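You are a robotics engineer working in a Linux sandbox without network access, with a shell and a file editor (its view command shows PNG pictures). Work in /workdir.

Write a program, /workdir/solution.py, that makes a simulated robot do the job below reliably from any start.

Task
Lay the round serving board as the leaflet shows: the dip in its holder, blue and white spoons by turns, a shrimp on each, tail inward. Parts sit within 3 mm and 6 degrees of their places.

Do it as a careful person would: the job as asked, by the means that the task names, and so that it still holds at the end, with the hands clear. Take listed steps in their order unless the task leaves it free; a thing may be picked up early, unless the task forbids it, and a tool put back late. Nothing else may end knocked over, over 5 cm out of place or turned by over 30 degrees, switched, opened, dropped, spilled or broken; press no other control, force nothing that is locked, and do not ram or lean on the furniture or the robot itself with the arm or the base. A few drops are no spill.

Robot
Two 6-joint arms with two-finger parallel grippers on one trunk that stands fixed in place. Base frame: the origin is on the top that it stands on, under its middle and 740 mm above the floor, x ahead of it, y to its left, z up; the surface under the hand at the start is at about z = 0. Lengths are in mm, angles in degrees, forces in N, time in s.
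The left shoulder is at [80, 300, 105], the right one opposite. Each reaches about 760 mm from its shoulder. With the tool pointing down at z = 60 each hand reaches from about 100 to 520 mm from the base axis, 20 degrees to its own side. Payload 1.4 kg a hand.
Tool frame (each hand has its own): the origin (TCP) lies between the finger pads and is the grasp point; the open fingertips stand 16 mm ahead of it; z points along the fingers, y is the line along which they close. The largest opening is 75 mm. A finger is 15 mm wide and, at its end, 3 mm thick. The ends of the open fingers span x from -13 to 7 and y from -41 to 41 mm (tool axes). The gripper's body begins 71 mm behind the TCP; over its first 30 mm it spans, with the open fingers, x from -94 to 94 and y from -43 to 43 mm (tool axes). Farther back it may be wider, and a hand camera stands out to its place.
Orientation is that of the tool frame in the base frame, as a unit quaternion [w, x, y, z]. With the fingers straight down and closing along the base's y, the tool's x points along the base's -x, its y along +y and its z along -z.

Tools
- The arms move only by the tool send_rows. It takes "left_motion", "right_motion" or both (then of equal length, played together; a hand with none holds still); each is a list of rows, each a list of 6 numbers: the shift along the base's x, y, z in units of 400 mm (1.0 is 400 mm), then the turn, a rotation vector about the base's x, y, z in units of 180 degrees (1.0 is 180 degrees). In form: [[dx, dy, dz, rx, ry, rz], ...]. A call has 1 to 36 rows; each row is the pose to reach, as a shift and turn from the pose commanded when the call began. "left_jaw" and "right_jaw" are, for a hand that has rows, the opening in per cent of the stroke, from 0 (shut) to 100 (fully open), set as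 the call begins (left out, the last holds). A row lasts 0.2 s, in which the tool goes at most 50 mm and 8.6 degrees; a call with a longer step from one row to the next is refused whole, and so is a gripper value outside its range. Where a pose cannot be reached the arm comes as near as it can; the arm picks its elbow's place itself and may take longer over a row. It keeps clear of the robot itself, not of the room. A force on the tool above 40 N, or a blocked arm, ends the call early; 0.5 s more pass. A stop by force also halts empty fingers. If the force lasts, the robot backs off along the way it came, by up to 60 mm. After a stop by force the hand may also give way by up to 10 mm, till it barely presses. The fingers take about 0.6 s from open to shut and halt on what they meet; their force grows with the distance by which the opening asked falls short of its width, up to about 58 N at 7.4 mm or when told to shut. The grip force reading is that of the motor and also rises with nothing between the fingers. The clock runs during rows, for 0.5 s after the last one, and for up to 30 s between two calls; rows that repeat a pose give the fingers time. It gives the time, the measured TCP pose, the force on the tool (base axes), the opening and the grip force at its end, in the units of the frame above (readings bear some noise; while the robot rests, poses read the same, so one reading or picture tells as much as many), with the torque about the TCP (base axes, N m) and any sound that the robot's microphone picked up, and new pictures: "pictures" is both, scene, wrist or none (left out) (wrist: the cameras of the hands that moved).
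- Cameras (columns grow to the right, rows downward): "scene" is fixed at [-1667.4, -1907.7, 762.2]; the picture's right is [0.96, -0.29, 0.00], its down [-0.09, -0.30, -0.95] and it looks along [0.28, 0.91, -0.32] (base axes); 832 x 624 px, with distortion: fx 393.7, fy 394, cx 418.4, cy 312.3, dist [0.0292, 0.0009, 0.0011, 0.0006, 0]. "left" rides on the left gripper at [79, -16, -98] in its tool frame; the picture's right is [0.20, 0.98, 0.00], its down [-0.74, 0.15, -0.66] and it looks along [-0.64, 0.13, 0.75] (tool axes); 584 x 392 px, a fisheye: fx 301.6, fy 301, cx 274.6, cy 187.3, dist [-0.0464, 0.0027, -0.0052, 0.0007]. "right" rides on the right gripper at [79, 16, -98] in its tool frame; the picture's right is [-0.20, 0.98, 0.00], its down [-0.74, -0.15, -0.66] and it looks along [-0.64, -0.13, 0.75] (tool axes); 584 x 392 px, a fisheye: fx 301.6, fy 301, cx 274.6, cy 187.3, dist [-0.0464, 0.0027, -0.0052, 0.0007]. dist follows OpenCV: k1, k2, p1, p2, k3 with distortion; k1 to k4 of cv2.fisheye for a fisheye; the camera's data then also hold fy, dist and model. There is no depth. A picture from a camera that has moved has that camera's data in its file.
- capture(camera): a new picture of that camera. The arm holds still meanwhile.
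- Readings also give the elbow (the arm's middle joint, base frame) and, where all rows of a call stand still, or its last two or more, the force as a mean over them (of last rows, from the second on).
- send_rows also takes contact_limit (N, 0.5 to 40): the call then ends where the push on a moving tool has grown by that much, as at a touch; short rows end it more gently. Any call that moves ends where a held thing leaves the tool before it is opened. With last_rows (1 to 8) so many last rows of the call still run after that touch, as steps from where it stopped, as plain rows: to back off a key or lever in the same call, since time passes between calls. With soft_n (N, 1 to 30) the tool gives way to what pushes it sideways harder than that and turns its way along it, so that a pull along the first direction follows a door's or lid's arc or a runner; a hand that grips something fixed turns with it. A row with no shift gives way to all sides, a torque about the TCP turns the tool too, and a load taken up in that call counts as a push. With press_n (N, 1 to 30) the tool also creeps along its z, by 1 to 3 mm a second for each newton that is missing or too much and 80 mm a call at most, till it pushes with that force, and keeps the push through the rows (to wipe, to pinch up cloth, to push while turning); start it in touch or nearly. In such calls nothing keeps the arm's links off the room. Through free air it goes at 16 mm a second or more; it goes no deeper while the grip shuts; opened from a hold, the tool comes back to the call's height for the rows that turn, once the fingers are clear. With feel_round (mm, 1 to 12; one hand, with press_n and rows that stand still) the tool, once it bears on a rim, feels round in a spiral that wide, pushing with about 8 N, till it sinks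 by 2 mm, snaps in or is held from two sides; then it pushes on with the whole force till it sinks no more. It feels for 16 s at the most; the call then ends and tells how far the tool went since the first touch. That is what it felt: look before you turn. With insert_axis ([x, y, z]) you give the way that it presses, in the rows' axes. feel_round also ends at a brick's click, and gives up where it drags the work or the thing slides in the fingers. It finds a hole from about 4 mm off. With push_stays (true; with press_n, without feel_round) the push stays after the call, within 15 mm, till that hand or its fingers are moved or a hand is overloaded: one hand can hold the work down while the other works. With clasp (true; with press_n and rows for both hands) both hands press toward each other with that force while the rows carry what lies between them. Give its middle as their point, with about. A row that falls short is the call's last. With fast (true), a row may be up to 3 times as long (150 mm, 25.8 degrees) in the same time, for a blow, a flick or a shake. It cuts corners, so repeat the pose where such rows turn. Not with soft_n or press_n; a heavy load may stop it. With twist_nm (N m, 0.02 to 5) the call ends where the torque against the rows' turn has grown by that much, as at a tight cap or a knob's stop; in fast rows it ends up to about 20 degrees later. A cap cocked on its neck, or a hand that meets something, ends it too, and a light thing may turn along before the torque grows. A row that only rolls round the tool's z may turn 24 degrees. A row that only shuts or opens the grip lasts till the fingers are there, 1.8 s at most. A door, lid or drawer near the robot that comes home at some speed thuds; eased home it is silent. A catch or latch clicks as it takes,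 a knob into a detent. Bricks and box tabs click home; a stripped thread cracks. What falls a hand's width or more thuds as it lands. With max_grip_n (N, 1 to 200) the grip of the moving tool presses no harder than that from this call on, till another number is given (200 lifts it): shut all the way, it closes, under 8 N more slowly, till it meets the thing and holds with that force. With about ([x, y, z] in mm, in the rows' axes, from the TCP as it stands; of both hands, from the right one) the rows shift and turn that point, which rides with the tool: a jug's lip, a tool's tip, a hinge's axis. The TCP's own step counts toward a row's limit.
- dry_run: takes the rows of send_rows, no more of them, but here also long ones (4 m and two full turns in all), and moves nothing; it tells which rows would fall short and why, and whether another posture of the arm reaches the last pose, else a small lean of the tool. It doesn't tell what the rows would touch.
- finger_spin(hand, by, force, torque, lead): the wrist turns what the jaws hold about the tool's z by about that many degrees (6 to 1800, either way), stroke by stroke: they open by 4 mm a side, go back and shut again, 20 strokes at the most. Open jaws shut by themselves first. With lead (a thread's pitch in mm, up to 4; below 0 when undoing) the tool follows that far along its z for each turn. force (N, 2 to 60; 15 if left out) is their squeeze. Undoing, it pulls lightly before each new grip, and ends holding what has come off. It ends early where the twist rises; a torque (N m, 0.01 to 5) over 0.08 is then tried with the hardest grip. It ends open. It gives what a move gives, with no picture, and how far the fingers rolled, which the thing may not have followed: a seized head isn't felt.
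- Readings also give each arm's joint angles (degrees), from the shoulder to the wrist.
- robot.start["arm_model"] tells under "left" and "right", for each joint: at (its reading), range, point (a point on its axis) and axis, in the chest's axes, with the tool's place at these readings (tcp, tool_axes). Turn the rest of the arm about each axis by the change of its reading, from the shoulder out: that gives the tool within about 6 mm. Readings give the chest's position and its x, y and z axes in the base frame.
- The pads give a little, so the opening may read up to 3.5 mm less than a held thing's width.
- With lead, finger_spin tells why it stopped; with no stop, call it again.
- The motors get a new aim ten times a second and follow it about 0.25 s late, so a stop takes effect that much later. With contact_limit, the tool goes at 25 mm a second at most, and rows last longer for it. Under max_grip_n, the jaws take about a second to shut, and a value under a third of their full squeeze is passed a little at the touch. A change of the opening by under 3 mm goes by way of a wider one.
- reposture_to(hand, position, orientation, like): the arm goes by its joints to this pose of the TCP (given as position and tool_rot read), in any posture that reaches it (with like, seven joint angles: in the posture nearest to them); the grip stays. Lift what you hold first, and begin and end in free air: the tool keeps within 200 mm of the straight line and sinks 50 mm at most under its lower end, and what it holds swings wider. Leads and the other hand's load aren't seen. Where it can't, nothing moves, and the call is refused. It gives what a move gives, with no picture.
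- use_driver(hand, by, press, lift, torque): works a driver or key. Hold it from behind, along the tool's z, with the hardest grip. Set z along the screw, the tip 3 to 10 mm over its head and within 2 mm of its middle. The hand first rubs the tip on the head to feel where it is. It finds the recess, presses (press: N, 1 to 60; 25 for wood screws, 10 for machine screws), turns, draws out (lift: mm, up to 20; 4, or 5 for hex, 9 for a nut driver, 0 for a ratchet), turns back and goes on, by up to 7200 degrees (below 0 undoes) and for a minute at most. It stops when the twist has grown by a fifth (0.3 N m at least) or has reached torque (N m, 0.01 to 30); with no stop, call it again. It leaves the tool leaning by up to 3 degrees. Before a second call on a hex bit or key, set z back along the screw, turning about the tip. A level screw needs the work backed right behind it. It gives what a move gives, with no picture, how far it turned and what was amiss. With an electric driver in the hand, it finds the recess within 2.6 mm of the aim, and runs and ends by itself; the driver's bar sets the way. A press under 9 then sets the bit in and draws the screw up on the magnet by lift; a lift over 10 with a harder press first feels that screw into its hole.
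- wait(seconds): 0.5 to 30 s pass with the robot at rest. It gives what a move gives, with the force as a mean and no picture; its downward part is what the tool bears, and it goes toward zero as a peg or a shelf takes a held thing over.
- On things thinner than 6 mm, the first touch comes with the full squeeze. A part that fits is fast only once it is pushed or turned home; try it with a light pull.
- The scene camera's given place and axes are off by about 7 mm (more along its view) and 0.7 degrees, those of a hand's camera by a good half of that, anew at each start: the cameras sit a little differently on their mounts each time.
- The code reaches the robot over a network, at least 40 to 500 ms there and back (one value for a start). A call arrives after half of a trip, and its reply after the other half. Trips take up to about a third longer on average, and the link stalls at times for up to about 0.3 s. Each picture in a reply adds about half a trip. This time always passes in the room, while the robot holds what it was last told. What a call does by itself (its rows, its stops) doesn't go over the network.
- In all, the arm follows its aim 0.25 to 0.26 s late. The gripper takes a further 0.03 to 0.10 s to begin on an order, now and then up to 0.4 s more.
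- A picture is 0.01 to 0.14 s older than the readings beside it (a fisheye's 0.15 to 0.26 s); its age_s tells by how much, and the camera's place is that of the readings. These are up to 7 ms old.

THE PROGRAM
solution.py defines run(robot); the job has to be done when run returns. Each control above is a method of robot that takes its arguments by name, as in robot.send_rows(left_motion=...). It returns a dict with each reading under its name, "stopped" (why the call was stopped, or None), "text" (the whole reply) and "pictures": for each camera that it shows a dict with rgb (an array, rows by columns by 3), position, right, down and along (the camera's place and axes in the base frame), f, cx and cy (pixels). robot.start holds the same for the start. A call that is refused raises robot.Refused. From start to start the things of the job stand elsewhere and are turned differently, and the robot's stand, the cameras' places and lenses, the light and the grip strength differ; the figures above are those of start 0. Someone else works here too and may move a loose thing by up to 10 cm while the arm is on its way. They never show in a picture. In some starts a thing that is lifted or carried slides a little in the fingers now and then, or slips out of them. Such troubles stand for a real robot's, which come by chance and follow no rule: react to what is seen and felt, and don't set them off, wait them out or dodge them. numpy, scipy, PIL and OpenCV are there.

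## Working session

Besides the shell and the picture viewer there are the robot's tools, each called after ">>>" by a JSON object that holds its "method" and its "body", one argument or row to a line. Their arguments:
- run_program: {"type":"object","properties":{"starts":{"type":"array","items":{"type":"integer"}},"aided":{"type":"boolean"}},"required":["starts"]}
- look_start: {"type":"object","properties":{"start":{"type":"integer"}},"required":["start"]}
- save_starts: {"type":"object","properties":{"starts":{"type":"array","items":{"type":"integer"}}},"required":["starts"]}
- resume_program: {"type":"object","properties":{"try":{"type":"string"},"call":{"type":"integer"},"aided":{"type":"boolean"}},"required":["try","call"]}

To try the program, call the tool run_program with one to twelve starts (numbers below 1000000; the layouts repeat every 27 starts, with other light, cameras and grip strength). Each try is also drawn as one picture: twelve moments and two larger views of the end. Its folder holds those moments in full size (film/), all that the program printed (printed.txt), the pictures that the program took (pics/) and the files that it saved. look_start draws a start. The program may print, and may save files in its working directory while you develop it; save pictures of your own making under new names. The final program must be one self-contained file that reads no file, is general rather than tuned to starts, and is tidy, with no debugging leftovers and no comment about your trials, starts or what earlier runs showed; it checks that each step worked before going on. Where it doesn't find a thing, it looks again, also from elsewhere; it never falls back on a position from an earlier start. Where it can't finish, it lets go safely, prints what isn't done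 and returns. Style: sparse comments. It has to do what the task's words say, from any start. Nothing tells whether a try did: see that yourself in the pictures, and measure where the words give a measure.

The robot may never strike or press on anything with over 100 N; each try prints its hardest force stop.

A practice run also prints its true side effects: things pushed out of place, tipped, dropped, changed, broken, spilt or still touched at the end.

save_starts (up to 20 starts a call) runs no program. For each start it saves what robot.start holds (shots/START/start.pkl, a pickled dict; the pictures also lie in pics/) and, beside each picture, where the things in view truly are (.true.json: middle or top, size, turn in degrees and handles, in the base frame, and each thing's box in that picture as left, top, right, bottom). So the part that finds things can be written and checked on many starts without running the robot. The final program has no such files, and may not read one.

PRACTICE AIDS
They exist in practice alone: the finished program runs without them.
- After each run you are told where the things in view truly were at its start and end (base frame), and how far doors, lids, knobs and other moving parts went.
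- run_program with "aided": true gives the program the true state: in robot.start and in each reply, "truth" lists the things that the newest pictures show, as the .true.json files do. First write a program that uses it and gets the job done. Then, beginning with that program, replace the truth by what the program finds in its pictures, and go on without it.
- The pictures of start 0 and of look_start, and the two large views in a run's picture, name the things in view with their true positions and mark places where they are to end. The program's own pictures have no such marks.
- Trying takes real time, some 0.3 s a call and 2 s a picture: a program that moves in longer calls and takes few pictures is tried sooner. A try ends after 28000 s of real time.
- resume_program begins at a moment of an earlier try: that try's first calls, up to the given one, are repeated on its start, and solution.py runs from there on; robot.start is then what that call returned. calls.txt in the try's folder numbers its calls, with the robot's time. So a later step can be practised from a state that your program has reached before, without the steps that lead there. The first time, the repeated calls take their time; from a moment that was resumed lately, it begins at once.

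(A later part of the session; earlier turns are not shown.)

View /workdir/view/m.png

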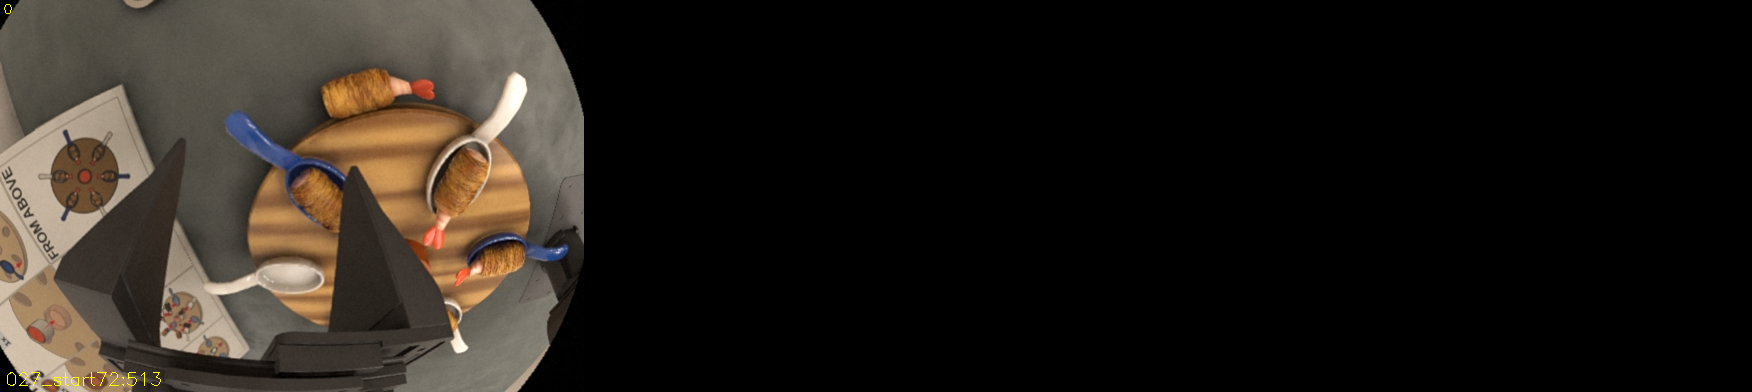

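```bash
cd /workdir && wc -l src/* && cat src/80_job.py
```

```text
  105 src/10_geometry.py
   88 src/20_kinematics.py
  160 src/30_arm.py
  107 src/40_shapes.py
  431 src/50_vision.py
  200 src/60_plan.py
  217 src/70_scene.py
  532 src/80_job.py
 1840 total
# The job

NEAR_BOARD = np.array([2, 2, 1.2, .15, .15, .7])
IN_FINGERS = np.array([1, .3, 1, .3, 1, 1])
SPOON_RIM = SEAT_FLOOR + 19.5
FOOT_ROOM = 59.0
# Offsets, along and across the fingers, that are tried where a part stands on a rim.
FEELERS = [(0, 0), (-1.6, 0), (1.6, 0), (0, 1.5), (0, -1.5), (-3.2, 0), (3.2, 0)]


def seat_pose(kind, seat):
    """A part's place, in the frame of the board."""
    if kind in ROUND:
        return shift(z=SEAT_FLOOR + 11 * (kind == "dip"))
    return turn(2, 60 * seat) @ shift(SEAT_RING, 0, SEAT_FLOOR + 23.5 * (kind == "shrimp"))


def miss_of(kind, pose, target):
    if kind in ROUND:
        target = target @ turn(2, yaw_of(pose) - yaw_of(target))
    return between(pose, target)


class Job(Scene):
    def __init__(self, robot):
        super().__init__(robot)
        self.mishaps = (Trouble, robot.Refused, ValueError)
        self.arm, self.posture, self.first_blue = self.arms[0], None, 0
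        self.load = self.held = self.source = self.seat = None
        self.tries, self.draws, self.patience, self.in_doubt = 0, 0, 25, False
        self.missed, self.redone = [], []

    # Planning

    def goal(self, kind, seat):
        return self.board.pose @ seat_pose(kind, seat)

    def vacant(self, kind):
        seats = range(1 if kind in ROUND else 6)
        if "spoon" in kind:
            seats = seats[(self.first_blue + (kind == "white spoon")) % 2::2]
        return [seat for seat in seats if all(part.seat != seat for part in self.of(kind))]

    def loose(self, kind):
        return [part for part in self.of(kind) if part.seat is None]

    def beneath(self, pose):
        return [part for part in self.parts if apart(part.pose, pose) < 15]

    def efforts(self, kind, pose, opening, askew=False):
        """The cost of holding a part at this pose, for each arm and grip."""
        space = self.space(*self.beneath(pose))
        grips, awkward = grasps(kind, askew)
        return np.array([stances(space, arm, kind, pose, grips, opening)[1] for arm in self.arms]) + awkward / 2

    def takes(self, part, askew=False):
        """The cost of taking the part, for each arm and grip. The hand leans with a rolled shrimp."""
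        unlike = lean_of(grasps(part.kind, askew)[0]) - np.clip(roll_of(inv(upright(part)) @ part.pose), -28, 28)
        return self.efforts(part.kind, upright(part), gape(part.kind, askew), askew) + (unlike / 16)**2

    def transfers(self, kind, parts, seats):
        """The cost of a transfer in one go, for each part, seat, arm and grip."""
        take = np.array([self.takes(part) for part in parts])
        return take[:, None] + [self.efforts(kind, self.goal(kind, seat), WIDTH[kind] + 8) for seat in seats]

    def choose_colours(self):
        """Picks the seats for the blue spoons."""
        costs = [np.minimum(self.transfers(kind, self.of(kind), range(6)).min((2, 3)), 30)
                 if self.of(kind) else np.zeros((1, 6)) for kind in ("blue spoon", "white spoon")]
        self.first_blue = min((0, 1), key=lambda first: sum(
            cost[linear_sum_assignment(cost)].sum() for cost in (costs[0][:, first::2], costs[1][:, 1 - first::2])))

    def plan(self, kind):
        """The next part to move, its seat, and the arm, grip and opening to take it with."""
        parts, seats = self.loose(kind), self.vacant(kind)
        costs = self.transfers(kind, parts, seats)
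        ways = np.array([[apart(part.pose, self.goal(kind, seat)) for seat in seats] for part in parts])
        best = np.minimum(costs.min((2, 3)), 30) + np.sqrt(ways) / 5
        i, j = min(zip(*linear_sum_assignment(best)), key=lambda pair: (
            apart(parts[pair[0]].pose, self.board.pose) > BOARD_RADIUS, best[pair]))
        note('plan', kind, parts[i].pose[:3, 3], 'seat', seats[j], costs[i, j].min(1))
        if costs[i, j].min() < np.inf:
            a, g = np.unravel_index(costs[i, j].argmin(), costs.shape[2:])
            return parts[i], seats[j], self.arms[a], grasps(kind)[0][g], gape(kind)
        for askew in (False, True):
            options = []
            for arm, cost in zip(self.arms, self.takes(parts[i], askew)):
                at = np.argsort(cost)[:min(8, np.isfinite(cost).sum())]
                if len(at):
                    relays = self.relays(parts[i], seats[j], arm, grasps(kind, askew)[0][at], cost[at], gape(kind))
                    options += [(*relay, arm) for relay in relays]
            if options:
                _, _, grip, arm = min(options, key=lambda option: option[0])
                return parts[i], seats[j], arm, grip, gape(kind, askew)
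        raise Trouble(f"no hand can take the {kind}")

    def relays(self, part, seat, arm, grips, costs, opening):
        """Free spots where the arm can put the part down, to be taken anew: cost, pose, grip."""
        kind, space = part.kind, self.space(part)
        x, y, heading = np.random.default_rng(0).uniform((30, -480, 0), (540, 480, 360), (6000, 3)).T
        poses = shift(x, y + arm.foot[1, 3], REST_HEIGHT.get(kind, 0)) @ turn(2, heading)
        points = apply(poses, skin(kind)[::12])
        i, j = np.moveaxis(np.round((points - TABLE[0, 0]) / CELL).astype(int), -1, 0)[:2]
        free = cv2.erode(self.bare, np.ones((7, 7)))[i, j].min(1) > .5
        free[free] = space.tree.query(points[free], distance_upper_bound=20)[0].min(1) > 18
        onward = self.efforts(kind, self.goal(kind, seat), WIDTH[kind] + 8) + grasps(kind)[1] / 2
        # A shrimp that has rolled far is turned back one flat side at a time.
        lean, options = lean_of(grips[0]) * (kind == "shrimp"), []
        roll = turn(0, -36 * np.trunc(lean / 38))
        for pose in poses[free][:1200]:
            first = stances(space, arm, kind, pose @ roll, grips, opening)[1] + costs
            if first.min() < np.inf:
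                cost = min((stances(space, taker, kind, pose, grasps(kind)[0][put < np.inf], gape(kind))[1]
                            + put[put < np.inf]).min(initial=np.inf) for taker, put in zip(self.arms, onward))
                if cost < np.inf:
                    options.append((first.min() + cost + apart(pose, part.pose) / 300, pose @ roll, grips[first.argmin()]))
            if len(options) == 20:
                break
        return options

    def elbow_room(self, pose):
        """How far the spoons on a board at this pose keep from the axes of the arms' feet."""
        spoons = apply(pose @ seat_pose("blue spoon", np.arange(6)), skin("blue spoon"))
        return min(norm((spoons - arm.base()[:3, 3])[..., :2], axis=2).min() for arm in self.arms)

    def make_room(self):
        """Draws the empty board a little away from an arm's foot, by its middle hollow."""
        board, space = self.board, self.space(self.board)
        arm = self.arm = self.nearest(board.middle)

        def cost(move):
            pose = shift(*move) @ board.pose
            spare = space.tree.query(apply(pose, board.points))[0].min()
            return norm(move) + 3 * max(FOOT_ROOM + 6 - self.elbow_room(pose), 0) + max(6 - spare, 0)

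        move = min(lathe([(length, 0) for length in range(6, 34, 3)]), key=cost)
        headings = bearing(move[1], move[0]) + np.array([-105, -90, -75, 75, 90, 105])
        tools = shift(*board.pose[:2, 3], SEAT_FLOOR + 1.5 + FINGERTIP) @ turn(2, headings) @ DOWN
        tool = tools[effort(space, arm, tools, 4, 6).argmin()]
        note('make room', self.elbow_room(board.pose), move, arm.solve(tool), effort(space, arm, tools, 4, 6), board)
        self.travel(arm, arm.solve(raised(arm, tool)), opening=4)
        home, self.in_doubt = board.pose, True
        if agreement(track([self.look(arm)], board, home, NEAR_BOARD), board) > .4:
            tool, lead = shift(*(board.pose - home)[:3, 3]) @ tool, unit(move) * 16
            arm.glide(tool)
            for _ in range(9):
                drive({arm: paced(np.linspace(arm.aim, arm.solve(shift(*lead) @ tool), 5), .15)})
                left = (tool - arm.tool())[:3, 3] + move + 18 * unit(move)
                note(' left', left, lead)
                if left @ unit(move) < 2:
                    break
                lead += .6 * left + unit(move) * (8 - .6 * left @ unit(move))
            drive({arm: paced(np.linspace(arm.aim, arm.solve(shift(*(move - left)[:2]) @ tool), 5), .35)})
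            lift(arm)
            board.move(shift(*move) @ home)
        self.follow_board(self.look_at(arm, board.middle, 260, 4))
        note(' room', self.elbow_room(board.pose), board.pose[:3, 3], yaw_of(board.pose), board)
        self.in_doubt = False

    # Taking

    def forget(self, part):
        self.parts.remove(part)
        self.missed.append((part.kind, part.middle * (1, 1, 0) + (0, 0, 15)))
        self.unseat(part)

    def unseat(self, part):
        part.seat, part.hidden_below = None, -np.inf
        if part in self.board.riders:
            self.board.riders.remove(part)

    def look_past(self, part):
        """A view of the part, in which what stands over it is hidden."""
        view = self.look(self.arm)
        for other in self.parts:
            if other.middle[2] > part.middle[2] + 5 and apart(other.pose, part.pose) < 150:
                view.hide(other)
        return view

    def locate(self, part, home, views):
        """Corrects the pose of a lying part by a new picture."""
        views.append(self.look_past(part))
        before = part.pose
        play = spread(part, 5, 1.5, .2, 4)
        if part.kind == "shrimp":
            track(views[:2], part, home, play + 20 * np.eye(6)[3], (10, 5, 3, 2))
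            if abs(roll_of(part.pose) - roll_of(home)) > 5:
                home = part.pose
        score = agreement(track(views, part, home, play, (10, 5, 3, 2)), part)
        if score < .55 and len(views) > 1:
            del views[:-1]
            score = agreement(track(views, part, home, play, (14, 8, 4, 2)), part)
        note(' locate', len(views), score, between(before, part.pose), part)
        if score < .4:
            part.pose = home
            self.forget(part)
            raise Astray(f"the {part.kind} is not where it was")

    def fetch(self, part, arm, grip, opening):
        kind, self.arm = part.kind, arm
        tool = stances(self.space(*self.beneath(part.pose)), arm, kind, upright(part), grip[None], opening)[0][0]
        home = tool @ inv(grip) if kind in ROUND else part.pose
        views, self.posture = [], arm.solve(tool)
        note(' fetch', arm.side, Rotation.from_matrix((grip @ DOWN)[:3, :3]).as_euler('ZXY', degrees=True), arm.solve(tool))
        self.travel(arm, arm.solve(raised(arm, tool)), opening=opening)
        self.locate(part, home, views)
        if kind == "shrimp":
            twin = copy.copy(part)
            if turn_over(views, twin) > .7 and norm(between(home, twin.pose)[3:]) > 25:
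                part.pose = twin.pose
                raise Astray("the shrimp has turned over")
        for rise, tolerance in ((25, (3.5, 3.5, 8, 4)), (0, (2, 1.1 if kind == "shrimp" else 2, 1.3, 2.5))):
            arm.glide(raised(arm, upright(part) @ grip, rise))
            for attempt in itertools.count():
                self.locate(part, home, views)
                miss = between(arm.tool() @ inv(grip), raised(arm, upright(part) @ grip, rise) @ inv(grip))
                note('  miss', rise, miss)
                errors = np.abs([norm(miss[:2]), miss[:3] @ tool[:3, 1], miss[2], norm(miss[3:])]) / tolerance
                if (errors < 1 + attempt / 7 * np.array([1, 2, attempt / 2, 1])).all():
                    break
                if attempt == 7:
                    self.forget(part)
                    raise Trouble(f"the fingers do not get to the {kind}")
                arm.correct(inv(grip), miss)
        arm.set_jaws(0, max_grip_n=4.5 if kind == "shrimp" else 20)
        self.unseat(part)
        self.load, self.held, self.source, self.tries = part, inv(arm.tool()) @ part.pose, arm.tool(), 0
        view = self.look_past(part)
        play = np.r_[.7, spread(part, 3, .3, .7, 4)[1:]]
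        sights = adjust([view], {part: play}, (10, 5, 3, 2), slack=RIGID)
        self.held = inv(view.tool) @ part.pose
        note(' closed', arm.opening, agreement(sights, part), between(np.eye(4), grip @ self.held), part)
        self.check_grip()
        self.draw_out()
        lift(arm, DEPTH[kind])
        self.gauge()

    def draw_out(self):
        """Draws the load aside if something overhangs it."""
        arm, part, tool = self.arm, self.load, self.arm.tool()
        space, load = self.space(*self.beneath(part.pose)), apply(self.held, skin(part.kind)[::3])

        def cost(step):
            way = np.vstack([np.linspace((0, 0, 0), step, 4) + (0, 0, 9), step + np.outer(range(14, 58, 6), (0, 0, 1))])
            poses = np.array([shift(*spot[:2]) @ raised(arm, tool, spot[2]) for spot in way])
            spare = np.minimum(space.tree.query(apply(poses, load))[0].min(1) - 7, space.room(arm, arm.solve(poses), arm.opening) - 2)
            return norm(step) / 2 + 10 * step.any() + (np.minimum(spare, 0)**2).sum()

        step = np.zeros(3)
        if cost(step) > 14:
            step = min([step, *lathe([(length, 0) for length in range(8, 41, 8)], count=12)], key=cost)
        if step.any():
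            note(' draw out', step, cost(np.zeros(3)), cost(step))
            arm.glide(raised(arm, tool, 9), shift(*step) @ raised(arm, tool, 9))
            self.source = shift(*step) @ tool

    def check_grip(self):
        if self.arm.opening < WIDTH[self.load.kind] / 2:
            part, self.load = self.load, None
            part.pose = self.arm.tool() @ self.held
            self.forget(part)
            raise Astray(f"the {part.kind} is not in the fingers")

    def gauge(self):
        """Measures the part in the fingers. Returns the view of all else."""
        part, view = self.load, self.look(self.arm)
        self.check_grip()
        part.pose = expected = view.tool @ self.held
        steady = agreement(view.sights([part], 2), part)

        def fit(sag, swing):
            part.pose = shift(z=-sag) @ view.tool @ shift(z=8) @ turn(1, swing) @ shift(z=-8) @ self.held
            sights = adjust([view], {part: spread(part, 1.5, 2.5, 5, 1.5) * IN_FINGERS}, (10, 5, 3, 2), slack=RIGID)
            return sum(s.quality * s.share for s in sights), agreement(sights, part), inv(view.tool) @ part.pose

        _, score, held = fit(0, 0)
        enough = max(steady + .15, .5)
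        if max(score, steady) < .5:
            fits = [fit(sag, swing) for sag in (0, 5) for swing in range(-60, 61, 10)]
            (_, score, held), enough = max(fits, key=lambda fit: fit[0]), max(steady + .2, .65)
        note(' gauge', self.arm.opening, steady, score, 'TAKEN' * bool(score > enough), between(expected, view.tool @ held))
        if score > enough:
            self.held = held
        part.pose = view.tool @ self.held
        view.hide(part)
        return view

    # Setting down

    def carry(self, tool):
        """Takes the load to above this pose of the tool."""
        arm, self.posture = self.arm, self.arm.solve(tool)
        self.travel(arm, arm.solve(raised(arm, tool)), [self.load], apply(self.held, skin(self.load.kind)[::10]))

    def put_back(self):
        """Sets the load down where it was taken or, if there is no way there, below where it is."""
        arm, part = self.arm, self.load
        note(' put back')
        with contextlib.suppress(*self.mishaps):
            self.carry(self.source)
        below, points = self.space(part).tree, apply(arm.tool() @ self.held, skin(part.kind))
        drops = np.arange(0, max(points[:, 2].min(), 1))
        drop = next((drop for drop in drops if below.query(points - (0, 0, drop))[0].min() < 2), drops[-1])
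        with contextlib.suppress(*self.mishaps):
            arm.glide(shift(z=-drop) @ arm.tool())
        part.pose = arm.tool() @ self.held
        self.forget(part)
        self.release()

    def deliver(self):
        """Takes the load to its seat or, where this grip won't do for that, to a free spot."""
        arm, part, seat = self.arm, self.load, self.seat
        kind, grip = part.kind, inv(self.held)[None]
        target = self.goal(kind, seat)
        tool, cost = stances(self.space(part, *self.beneath(target)), arm, kind, target, grip, arm.opening + 4)
        self.tries += 1
        if self.in_doubt or self.tries > 5:
            return self.put_back()
        rolled = kind == "shrimp" and abs(lean_of(grip[0])) > 19
        if cost[0] == np.inf or rolled or arm.opening > WIDTH[kind] + 2 or self.tries > 3:
            relays = self.relays(part, seat, arm, grip, 0, arm.opening + 4)
            if not relays:
                return self.put_back()
            seat, target = None, min(relays, key=lambda relay: relay[0])[1]
            tool, _ = stances(self.space(part), arm, kind, target, grip, arm.opening + 4)
        note(' deliver', seat, target[:3, 3], arm.solve(tool[0]))
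        self.carry(tool[0])
        # The arm's own errors at this posture are put on a copy of the board.
        board, views = copy.deepcopy(self.board), []
        place = inv(board.pose) @ target
        support = next((thing for thing in board.riders if apart(thing.pose, target) < 15), None)

        def miss(share=1.0):
            views.append(self.gauge())
            if seat is not None:
                sights = track(views, board, self.board.pose, NEAR_BOARD)
                note('  board', agreement(sights, board), agreement(sights, *board.riders), [(round(float(s.share), 2), round(float(s.quality), 2)) for s in sights if s.thing is support], between(self.board.pose, board.pose), (part, board))
                gone = [s for s in sights if s.thing is support and s.share > .25 and s.quality < .25]
                if len(views) == 1 and (gone or agreement(sights, board, *board.riders) < .25):
                    self.in_doubt = True
                    raise Trouble("the board is not as it was")
            aim = board.pose @ place
            if support is not None:
                aim = shift(*share * (support.pose - aim)[:2, 3]) @ aim
            if kind == "shrimp" and seat is not None:
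                # The fingers open above the spoon's rim, lest they jam in its bowl.
                tips = apply(place @ inv(self.held), finger_shape(arm.opening + 4)[0][1] * [[(1, 1, 1)], [(1, -1, 1)]])
                aim = shift(z=max(.8, SPOON_RIM + 4 - tips[..., 2].min())) @ aim
            return miss_of(kind, part.pose, aim)

        try:
            self.lower(miss, 0 if seat is None else DEPTH[kind], 6 if seat is None else 1)
        finally:
            part.hidden_below = -np.inf
        part.pose = level(part.pose, target[2, 3]) @ turn(0, roll_of(target))
        self.release()
        if seat is not None:
            part.hidden_below = place[2, 3] + DEPTH[kind] if DEPTH[kind] else -np.inf
            view = self.look(arm)
            seen = copy.deepcopy(view.free)
            view.hide(part)
            track(views[:1] + [view], board, self.board.pose, NEAR_BOARD)
            view.free, view.slack = seen, np.zeros(6)
            view.update()
            part.pose = board.pose @ level(inv(board.pose) @ part.pose, place[2, 3])
            score = agreement(adjust([view], {part: spread(part, 1, .3, .3, 3)}, (6, 3, 2), slack=RIGID), part)
            note(' set', score, miss_of(kind, board.pose @ place, part.pose), (part, board))
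            part.pose, part.seat = self.board.pose @ inv(board.pose) @ part.pose, seat
            self.board.riders.append(part)
            self.in_doubt = score < .55

    def lower(self, miss, depth, ease):
        """Lines the load up above its hollow and lowers it in short steps, measuring after each."""
        arm, part = self.arm, self.load
        for along, across in FEELERS:
            offset = np.r_[arm.tool()[:2, :2] @ (along, across), 0, 0, 0, 0]
            step = miss()
            floor = part.pose[2, 3] + step[2]
            part.hidden_below = floor + depth if depth else -np.inf
            arm.glide(nudge(part.pose, step + offset + np.eye(6)[2] * (depth + 5)) @ inv(self.held))
            asked = last = np.inf
            for attempt in range(18):
                step = miss(np.interp(last, (6, 16), (.4, 1))) + offset
                aside, height = norm(step[:2]), -step[2]
                note('  miss', step)
                if aside > 10 or norm(step[3:]) > 8:
                    raise Astray(f"the {part.kind} has slid in the fingers")
                stalled = asked < -1 and last - height < -asked / 4
                error = max(aside / .7, abs(step[5]) / 1.2) / (ease + (attempt / 10)**2)
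                if (height < 1.2 or stalled and height < 3.2) and error < (2 if depth else 1):
                    return
                if stalled and height >= 3.2 and depth:
                    break
                if error > 1.3 and height > depth - 1 and depth:
                    step[2] += depth + 2
                step[2] = max(step[2], -7)
                asked, last = step[2], height
                arm.correct(self.held, step)
            else:
                if height < 3.2:
                    return
                break
        raise Trouble(f"the {part.kind} does not go into its place")

    def release(self):
        arm, self.load = self.arm, None
        width = arm.opening
        arm.set_jaws(width + 7)
        if arm.opening < width + 4.5:
            note(' jam', arm.opening)
            arm.set_jaws((arm.opening + width) / 2)
            arm.glide(raised(arm, arm.tool(), 5))
        arm.set_jaws(width + 16)
        lift(arm)

    # Checking

    def fault(self, part):
        """How badly a seated part lies; over 1, it is laid anew."""
        goal, centre = self.goal(part.kind, part.seat), inv(part.pose) @ np.r_[part.middle, 1]
        miss = miss_of(part.kind, goal @ shift(centre[0]), part.pose @ shift(centre[0]))
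        if part.kind in ROUND:
            return norm(miss[:2]) / 4
        return max(norm(miss[:2]) / (2.3 if part.kind == "shrimp" else 2.6), abs(miss[5]) / 4.2)

    def inspect(self):
        """Looks at the board from several sides. Parts that sit badly count as loose again."""
        board, home = self.board, self.board.pose
        arm = min(self.arms, key=lambda arm: apart(arm.foot, home) - 120 * (arm is self.arm))
        views = self.look_at(arm, board.middle, 230, 4)
        score = try_out(views, board, lying(board), (8, 4, 2))
        note('inspect board', score, between(home, board.pose))
        if score < .5:
            return self.follow_board(views)
        if abs(between(home, board.pose)[5]) < 1.2:
            # Covered hollows tell little of how the board is turned.
            board.move(shift(*board.pose[:2, 3]) @ turn(2, yaw_of(home)))
        for part in board.riders:
            if sum(view.clearness(part.middle, 40) for view in views) < .6:
                views += self.look_at(self.nearest(part.middle), part.middle, 210, 2)
        still = np.r_[NEAR_BOARD[:5], .15]
        seated = adjust(views, {board: still} | {part: spread(part, 3, .3, .5, 5) for part in board.riders}, (8, 5, 3, 2))
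        twin = copy.deepcopy(board)
        free = adjust(views, {twin: still} | {part: spread(part, 3, 3, 6, 5) for part in twin.riders}, (8, 5, 3, 2))
        grades = [(part, agreement(seated, part), agreement(free, other), inv(twin.pose) @ other.pose)
                  for part, other in zip(board.riders, twin.riders)]
        board.move(level(board.pose, 0))
        self.in_doubt = False
        for part, score, free_score, free_pose in grades:
            height = seat_pose(part.kind, part.seat)[2, 3]
            part.pose = level(part.pose, height)
            fault = self.fault(part)
            askew = tilt_of(free_pose) > 5 or free_pose[2, 3] > height + 2.5
            if askew and free_score > score + (-.02 if part.kind == "shrimp" else .08):
                part.pose, fault = board.pose @ free_pose, max(1.4, tilt_of(free_pose) / 6)
            note('inspect', part.kind, part.seat, score, free_score, 'free', free_pose[2, 3] - height, tilt_of(free_pose), 'fault', fault, -miss_of(part.kind, inv(self.goal(part.kind, part.seat)) @ part.pose, np.eye(4))[[0, 1, 5]], (part, board))
            if max(score, free_score) < (.6 if part.kind == "shrimp" else .45):
                self.forget(part)
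            elif fault > 1 + .15 * self.redone.count((part.kind, part.seat)):
                self.redone.append((part.kind, part.seat))
                self.unseat(part)

    def back_off(self):
        for arm in self.arms:
            if arm.tool()[2, 3] < 100:
                with contextlib.suppress(*self.mishaps):
                    if self.load is None and arm.opening < 15:
                        arm.set_jaws(30)
                    lift(arm)

    def due(self):
        return next((kind for kind in PARTS if self.vacant(kind)), None)

    def step(self):
        kind, self.posture = self.due(), None
        if self.load is not None:
            self.check_grip()
            self.deliver()
            self.in_doubt |= self.due() != kind
        elif self.in_doubt:
            self.inspect()
        elif self.missed:
            self.search(*self.missed.pop(), [])
        elif self.draws < 3 and not self.board.riders and self.elbow_room(self.board.pose) < FOOT_ROOM:
            self.draws += 1
            self.make_room()
        elif self.loose(kind):
            if kind == "blue spoon" and not any("spoon" in part.kind for part in self.board.riders):
                self.choose_colours()
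            part, self.seat, arm, grip, opening = self.plan(kind)
            self.fetch(part, arm, grip, opening)
        else:
            self.search(kind, self.board.middle, [])
            if not self.loose(kind):
                self.patience -= 6
                raise Astray(f"a {kind} is not to be seen")

    def work(self):
        self.survey()
        while self.patience > 0 and (self.in_doubt or self.due()):
            self.patience -= .1
            try:
                self.step()
            except self.mishaps as trouble:
                note('TROUBLE', repr(trouble))
                self.patience -= 1
                if self.posture is not None and not isinstance(trouble, Astray):
                    self.arm.snags.append(self.posture)
                self.back_off()

    def finish(self):
        if self.load is not None:
            with contextlib.suppress(*self.mishaps):
                self.put_back()
        self.back_off()
        with contextlib.suppress(*self.mishaps):
            self.travel(self.arm, parked(self.arm), opening=STROKE)
        for kind in PARTS:
            if self.vacant(kind):
                print(f"Not done: {len(self.vacant(kind))} x {kind} not in place.")
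        if self.in_doubt:
            print("Not done: the last check of the board.")


def run(robot):
    job = Job(robot)
    try:
        job.work()
    except job.mishaps as trouble:
        print(f"Stopped: {trouble}.")
    finally:
        job.finish()
```

```bash
cd /workdir && cat src/60_plan.py
```

```text
# Room to move in

POLE = np.vstack([beads((0, 0, 0, 53), (0, 0, 36, 55), 4), beads((0, 0, 55, 48), (0, 0, 90, 36), 3),
                  beads((0, 0, 105, 20), (-150, 0, 555, 20), 30)])
FOOT = np.vstack([beads((0, 0, -105, 43), (0, 0, -60, 42), 5), beads((0, 0, -40, 38), (0, 0, 0, 38), 3)])
# The robot itself keeps a hand out of this zone round its foot.
GUARDED = np.vstack([beads((0, -72, -73, 46), (0, 72, -73, 46), 5), beads((0, 0, -60, 71), (0, 0, -3, 51), 3)])


def gap(balls, others):
    (centres, radii), (other_centres, other_radii) = balls, others
    squares = ((centres**2).sum(-1)[..., None] + (other_centres**2).sum(-1)[..., None, :]
               - 2 * centres @ np.swapaxes(other_centres, -1, -2))
    return (np.sqrt(abs(squares)) - radii[:, None] - other_radii).min((-1, -2))


def joined(groups):
    return np.concatenate([g[0] for g in groups], -2), np.concatenate([g[1] for g in groups])


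class Space:
    """What an arm has to keep clear of: things, clutter, the table and the robot."""

    def __init__(self, things, clutter, postures):
        self.tree = cKDTree(np.vstack([apply(t.pose, skin(t.kind)) for t in things] + [clutter]))
        self.postures = postures

    def room(self, arm, q, opening, load=None):
        """Clearance at these joint angles, negative also beyond the joints' range."""
        within = joint_room(q) > 1.5
        room = joint_room(q) / 2 - 40
        if not within.any():
            return room
        upper, fore, wrist, hand = arm.balls(q[within], opening)
        as_read = apply(links(q[within])[3] @ TIP, hand_balls(opening, arm.sign)[:, :3]), hand[1]
        guard = np.minimum(gap(as_read, (GUARDED[:, :3], GUARDED[:, 3])), gap(hand, upper) - 9)
        if load is not None:
            hand = joined([hand, (apply(arm.tool(q[within]), load), np.full(len(load), 2.0))])
        moving = joined([fore, wrist, hand])
        fixed = [(POLE[:, :3], POLE[:, 3])] + [(apply(a.base(), FOOT[:, :3]), FOOT[:, 3]) for a in self.postures]
        for other, posture in self.postures.items():
            if other is not arm:
                fixed += [(c[::2], r[::2] + 12) for c, r in other.balls(posture, STROKE)]
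        things = self.tree.query(moving[0], distance_upper_bound=80)[0]
        body = np.min([gap(moving, joined(fixed)), gap(hand, upper), guard], 0)
        room[within] = np.minimum((np.minimum(things, moving[0][..., 2]) - moving[1]).min(-1), 1.5 * body - 4)
        return np.minimum(room, 38)

    def route(self, arm, goal, load=None):
        """A dense joint path to the goal. With a load, the tool turns only about the vertical."""
        ends = np.array([arm.aim, goal])
        a, b = (to_polar(inv(arm.foot) @ tool) for tool in arm.tool(ends))
        spare = self.room(arm, ends, arm.opening, load) - 1

        def through(knots):
            legs = map(np.linspace, [a, *knots], [*knots, b], (10, 18, 18, 10))
            return arm.solve(arm.foot @ from_polar(np.vstack(list(legs))))

        def lack(path, plenty=26):
            away = abs(np.nan_to_num(path)[:, None] - ends).max(2)
            wanted = np.minimum((spare + 1.5 * away).min(1), plenty)
            return np.maximum(wanted - self.room(arm, path, arm.opening, load), 0)

        def trials():
            for radius, rise in itertools.product((None, 300, 240, 380, 190), (None, 0, 30, 60)):
                knots = np.linspace(a, b, 3)
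                knots[:, 1] = radius or knots[:, 1]
                knots[:, 2] = knots[:, 2] if rise is None else knots[:, 2].max() + rise
                yield knots
            scale = np.array([20, 40, 30, 25, 10, 6]) * (np.arange(6) < (6 if load is None else 4))
            for _ in range(400):
                yield best + RANDOM.normal(0, scale, (3, 6)) * (RANDOM.random((3, 6)) < .35)

        if load is None and not lack(np.linspace(*ends, 40)).any():
            return np.linspace(*ends, 40)
        best, least = None, np.inf
        for knots in trials():
            amiss = norm(lack(through(knots)))
            if amiss < least:
                best, least = knots, amiss
            if least < 2:
                break
        if lack(through(best), 14).max() > 6:
            raise Trouble(f"the {arm.side} arm has no clear way")
        return through(best)


# Grasps

WIDTH = {"holder": 56.5, "dip": 48.0, "blue spoon": 44.0, "white spoon": 44.0, "shrimp": 26.5}
# Height of the gripped spot on the part, and how far the fingers reach past it.
BITE = {"holder": (24, 14), "dip": (38, 8), "blue spoon": (18, 9), "white spoon": (18, 9), "shrimp": (0, 3.5)}
# How deep a part sinks into what bears it.
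DEPTH = {"holder": 6, "dip": 17, "blue spoon": 6, "white spoon": 6, "shrimp": 0}
FINGERTIP = 13.0
HOVER = 60.0


def parked(arm):
    return np.array([90.0 * arm.sign, 8, -12, 83, 0, 0])


def gape(kind, askew=False):
    return min(WIDTH[kind] + (14 if kind == "shrimp" else 20) + 30 * askew, 70 if askew else STROKE)


@functools.cache
def grasps(kind, askew=False):
    """Tool poses in the part's frame, and what each costs. Those askew only serve to fetch it."""
    height, past = BITE[kind]
    flips, leans = ((0,) if kind in ROUND else (0, 180)), ((-14, 0, 14) if kind == "shrimp" else (0,))
    if askew:
        flips, leans, past = np.add.outer(flips, (-55, -42, -28, -14, 0, 14, 28, 42, 55)).ravel(), (-9, 0, 9), past - 2
    flip, lean, pitch = corners(flips, leans, np.arange(-40, 25 if kind == "shrimp" else 41, 8)).T
    poses = shift(z=height) @ turn(2, flip) @ turn(0, lean) @ turn(1, pitch) @ DOWN @ shift(2, 0, past - FINGERTIP)
    return poses, ((pitch - 6) / 24)**2 + (lean / 12)**2 + (wrap(flip, 180) / 20)**2


def upright(part):
    """The pose that a grip goes by: a shrimp is taken from above even where it has rolled over."""
    return part.pose @ turn(0, -roll_of(part.pose) * (part.kind == "shrimp"))


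def lean_of(grip):
    """By how much the tool leans sideways on the part."""
    return bearing(grip[..., 1, 2], -grip[..., 2, 2])


def raised(arm, tool, rise=HOVER):
    """Poses above the given ones: out from under a shoulder, drawn in where the arm is too short."""
    inward = (arm.foot[:3, 3] - tool[..., :3, 3]) * (1, 1, 0)
    dodge = np.clip(165 - norm(inward, axis=-1, keepdims=True), 0, 35) * (rise > 30)
    best = None
    for back in (40, 25, 12, -dodge):
        pose = shift(*np.moveaxis((back * unit(inward) + (0, 0, HOVER)) * rise / HOVER, -1, 0)) @ tool
        within = joint_room(arm.solve(pose)) > 3
        best = pose if best is None else np.where(within[..., None, None], pose, best)
    return best


def lift(arm, depth=0):
    tool = arm.tool()
    arm.glide(raised(arm, tool, max(depth, 6) + 8), raised(arm, tool))


def effort(space, arm, tools, opening, depth):
    """What it costs to stand at these tool poses and to come down on them; inf if it can't be done."""
    shape, tools = tools.shape[:-2], tools.reshape(-1, 4, 4)
    cost = np.full(len(tools), np.inf)
    q = arm.solve(tools)
    plumb = arm.solve(shift(z=max(depth, 6) + 8) @ tools)
    at = np.flatnonzero((joint_room(q) > 3) & (joint_room(plumb) > 1.5))
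    room = space.room(arm, q[at], opening)
    at, room = at[room > 1.5], room[room > 1.5]
    above = arm.solve(raised(arm, tools[at]))
    for part in (.2, .4, .6, 1):
        room = np.minimum(room, space.room(arm, q[at] + part * (above - q[at]), opening))
    stops = np.minimum(joint_room(q[at]), joint_room(above))
    cost[at] = np.where(room > 1.5, 4 / np.maximum(room, 1) + 4 / np.maximum(stops, 1), np.inf)
    snagged = sum(np.exp(-(norm(q[at] - snag, axis=1) / 20)**2) for snag in arm.snags)
    cost[at] += np.where(snagged > 2.2, np.inf, 3 * snagged)
    return cost.reshape(shape)


def stances(space, arm, kind, pose, grips, opening):
    """For each grip on a part at this pose: the cheapest tool pose, and its cost."""
    spins = turn(2, np.arange(0, 360, 15) if kind in ROUND else [0])
    tools = pose @ spins[:, None] @ grips
    cost = effort(space, arm, tools, opening, DEPTH[kind])
    return tools[cost.argmin(0), np.arange(len(grips))], cost.min(0)


def vantages(space, arm, place, distance, count):
    """Postures, as unlike as may be, from which the camera looks down on the place."""
    yaw, pitch, roll, right, down, far = RANDOM.uniform(
        (-115, -35, -25, -.4, -.42, .9), (115, 25, 25, .4, -.15, 1.6), (8000, 6)).T
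    way = place - arm.foot[:3, 3]
    tools = turn(2, bearing(way[1], way[0]) + yaw) @ turn(1, pitch) @ turn(0, roll) @ DOWN
    cameras = tools @ arm.camera_mount()
    rays = np.einsum("nij,nj->ni", cameras[:, :3, :3], unit(np.c_[right, down, np.ones(len(far))]))
    tools[:, :3, 3] = place - rays * distance * far[:, None] - cameras[:, :3, 3]
    q = arm.solve(tools)
    at = np.flatnonzero((joint_room(q) > 5) & (tools[:, 2, 3] > 110) & (rays[:, 2] < -.5))[:700]
    at = at[space.room(arm, q[at], STROKE) > 35]
    if not len(at):
        return []
    q, sharpness = q[at], rays[at, 2]**2 / far[at]**2
    poses = np.array([arm.tool(q, arm.cal + .01 * step) for step in np.eye(18, len(arm.cal), -1) * CAL_SPREAD])
    slopes = ((poses[1:] - poses[0])[..., :3, :] * (200, 200, 200, 1)).reshape(17, len(q), 12) / .01
    gains = np.einsum("ink,jnk,n->nij", slopes, slopes, sharpness)
    chosen, fresh = [], np.ones(len(q), bool)
    while len(chosen) < count and fresh.any():
        chosen.append((np.linalg.slogdet(np.eye(17) + gains[chosen].sum(0) + gains)[1] * fresh).argmax())
        fresh &= norm(q - q[chosen[-1]], axis=1) > 28
    tour, left = [arm.aim], list(q[chosen])
    while left:
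        tour.append(left.pop(np.argmin([norm(posture - tour[-1]) for posture in left])))
    return tour[1:]
```

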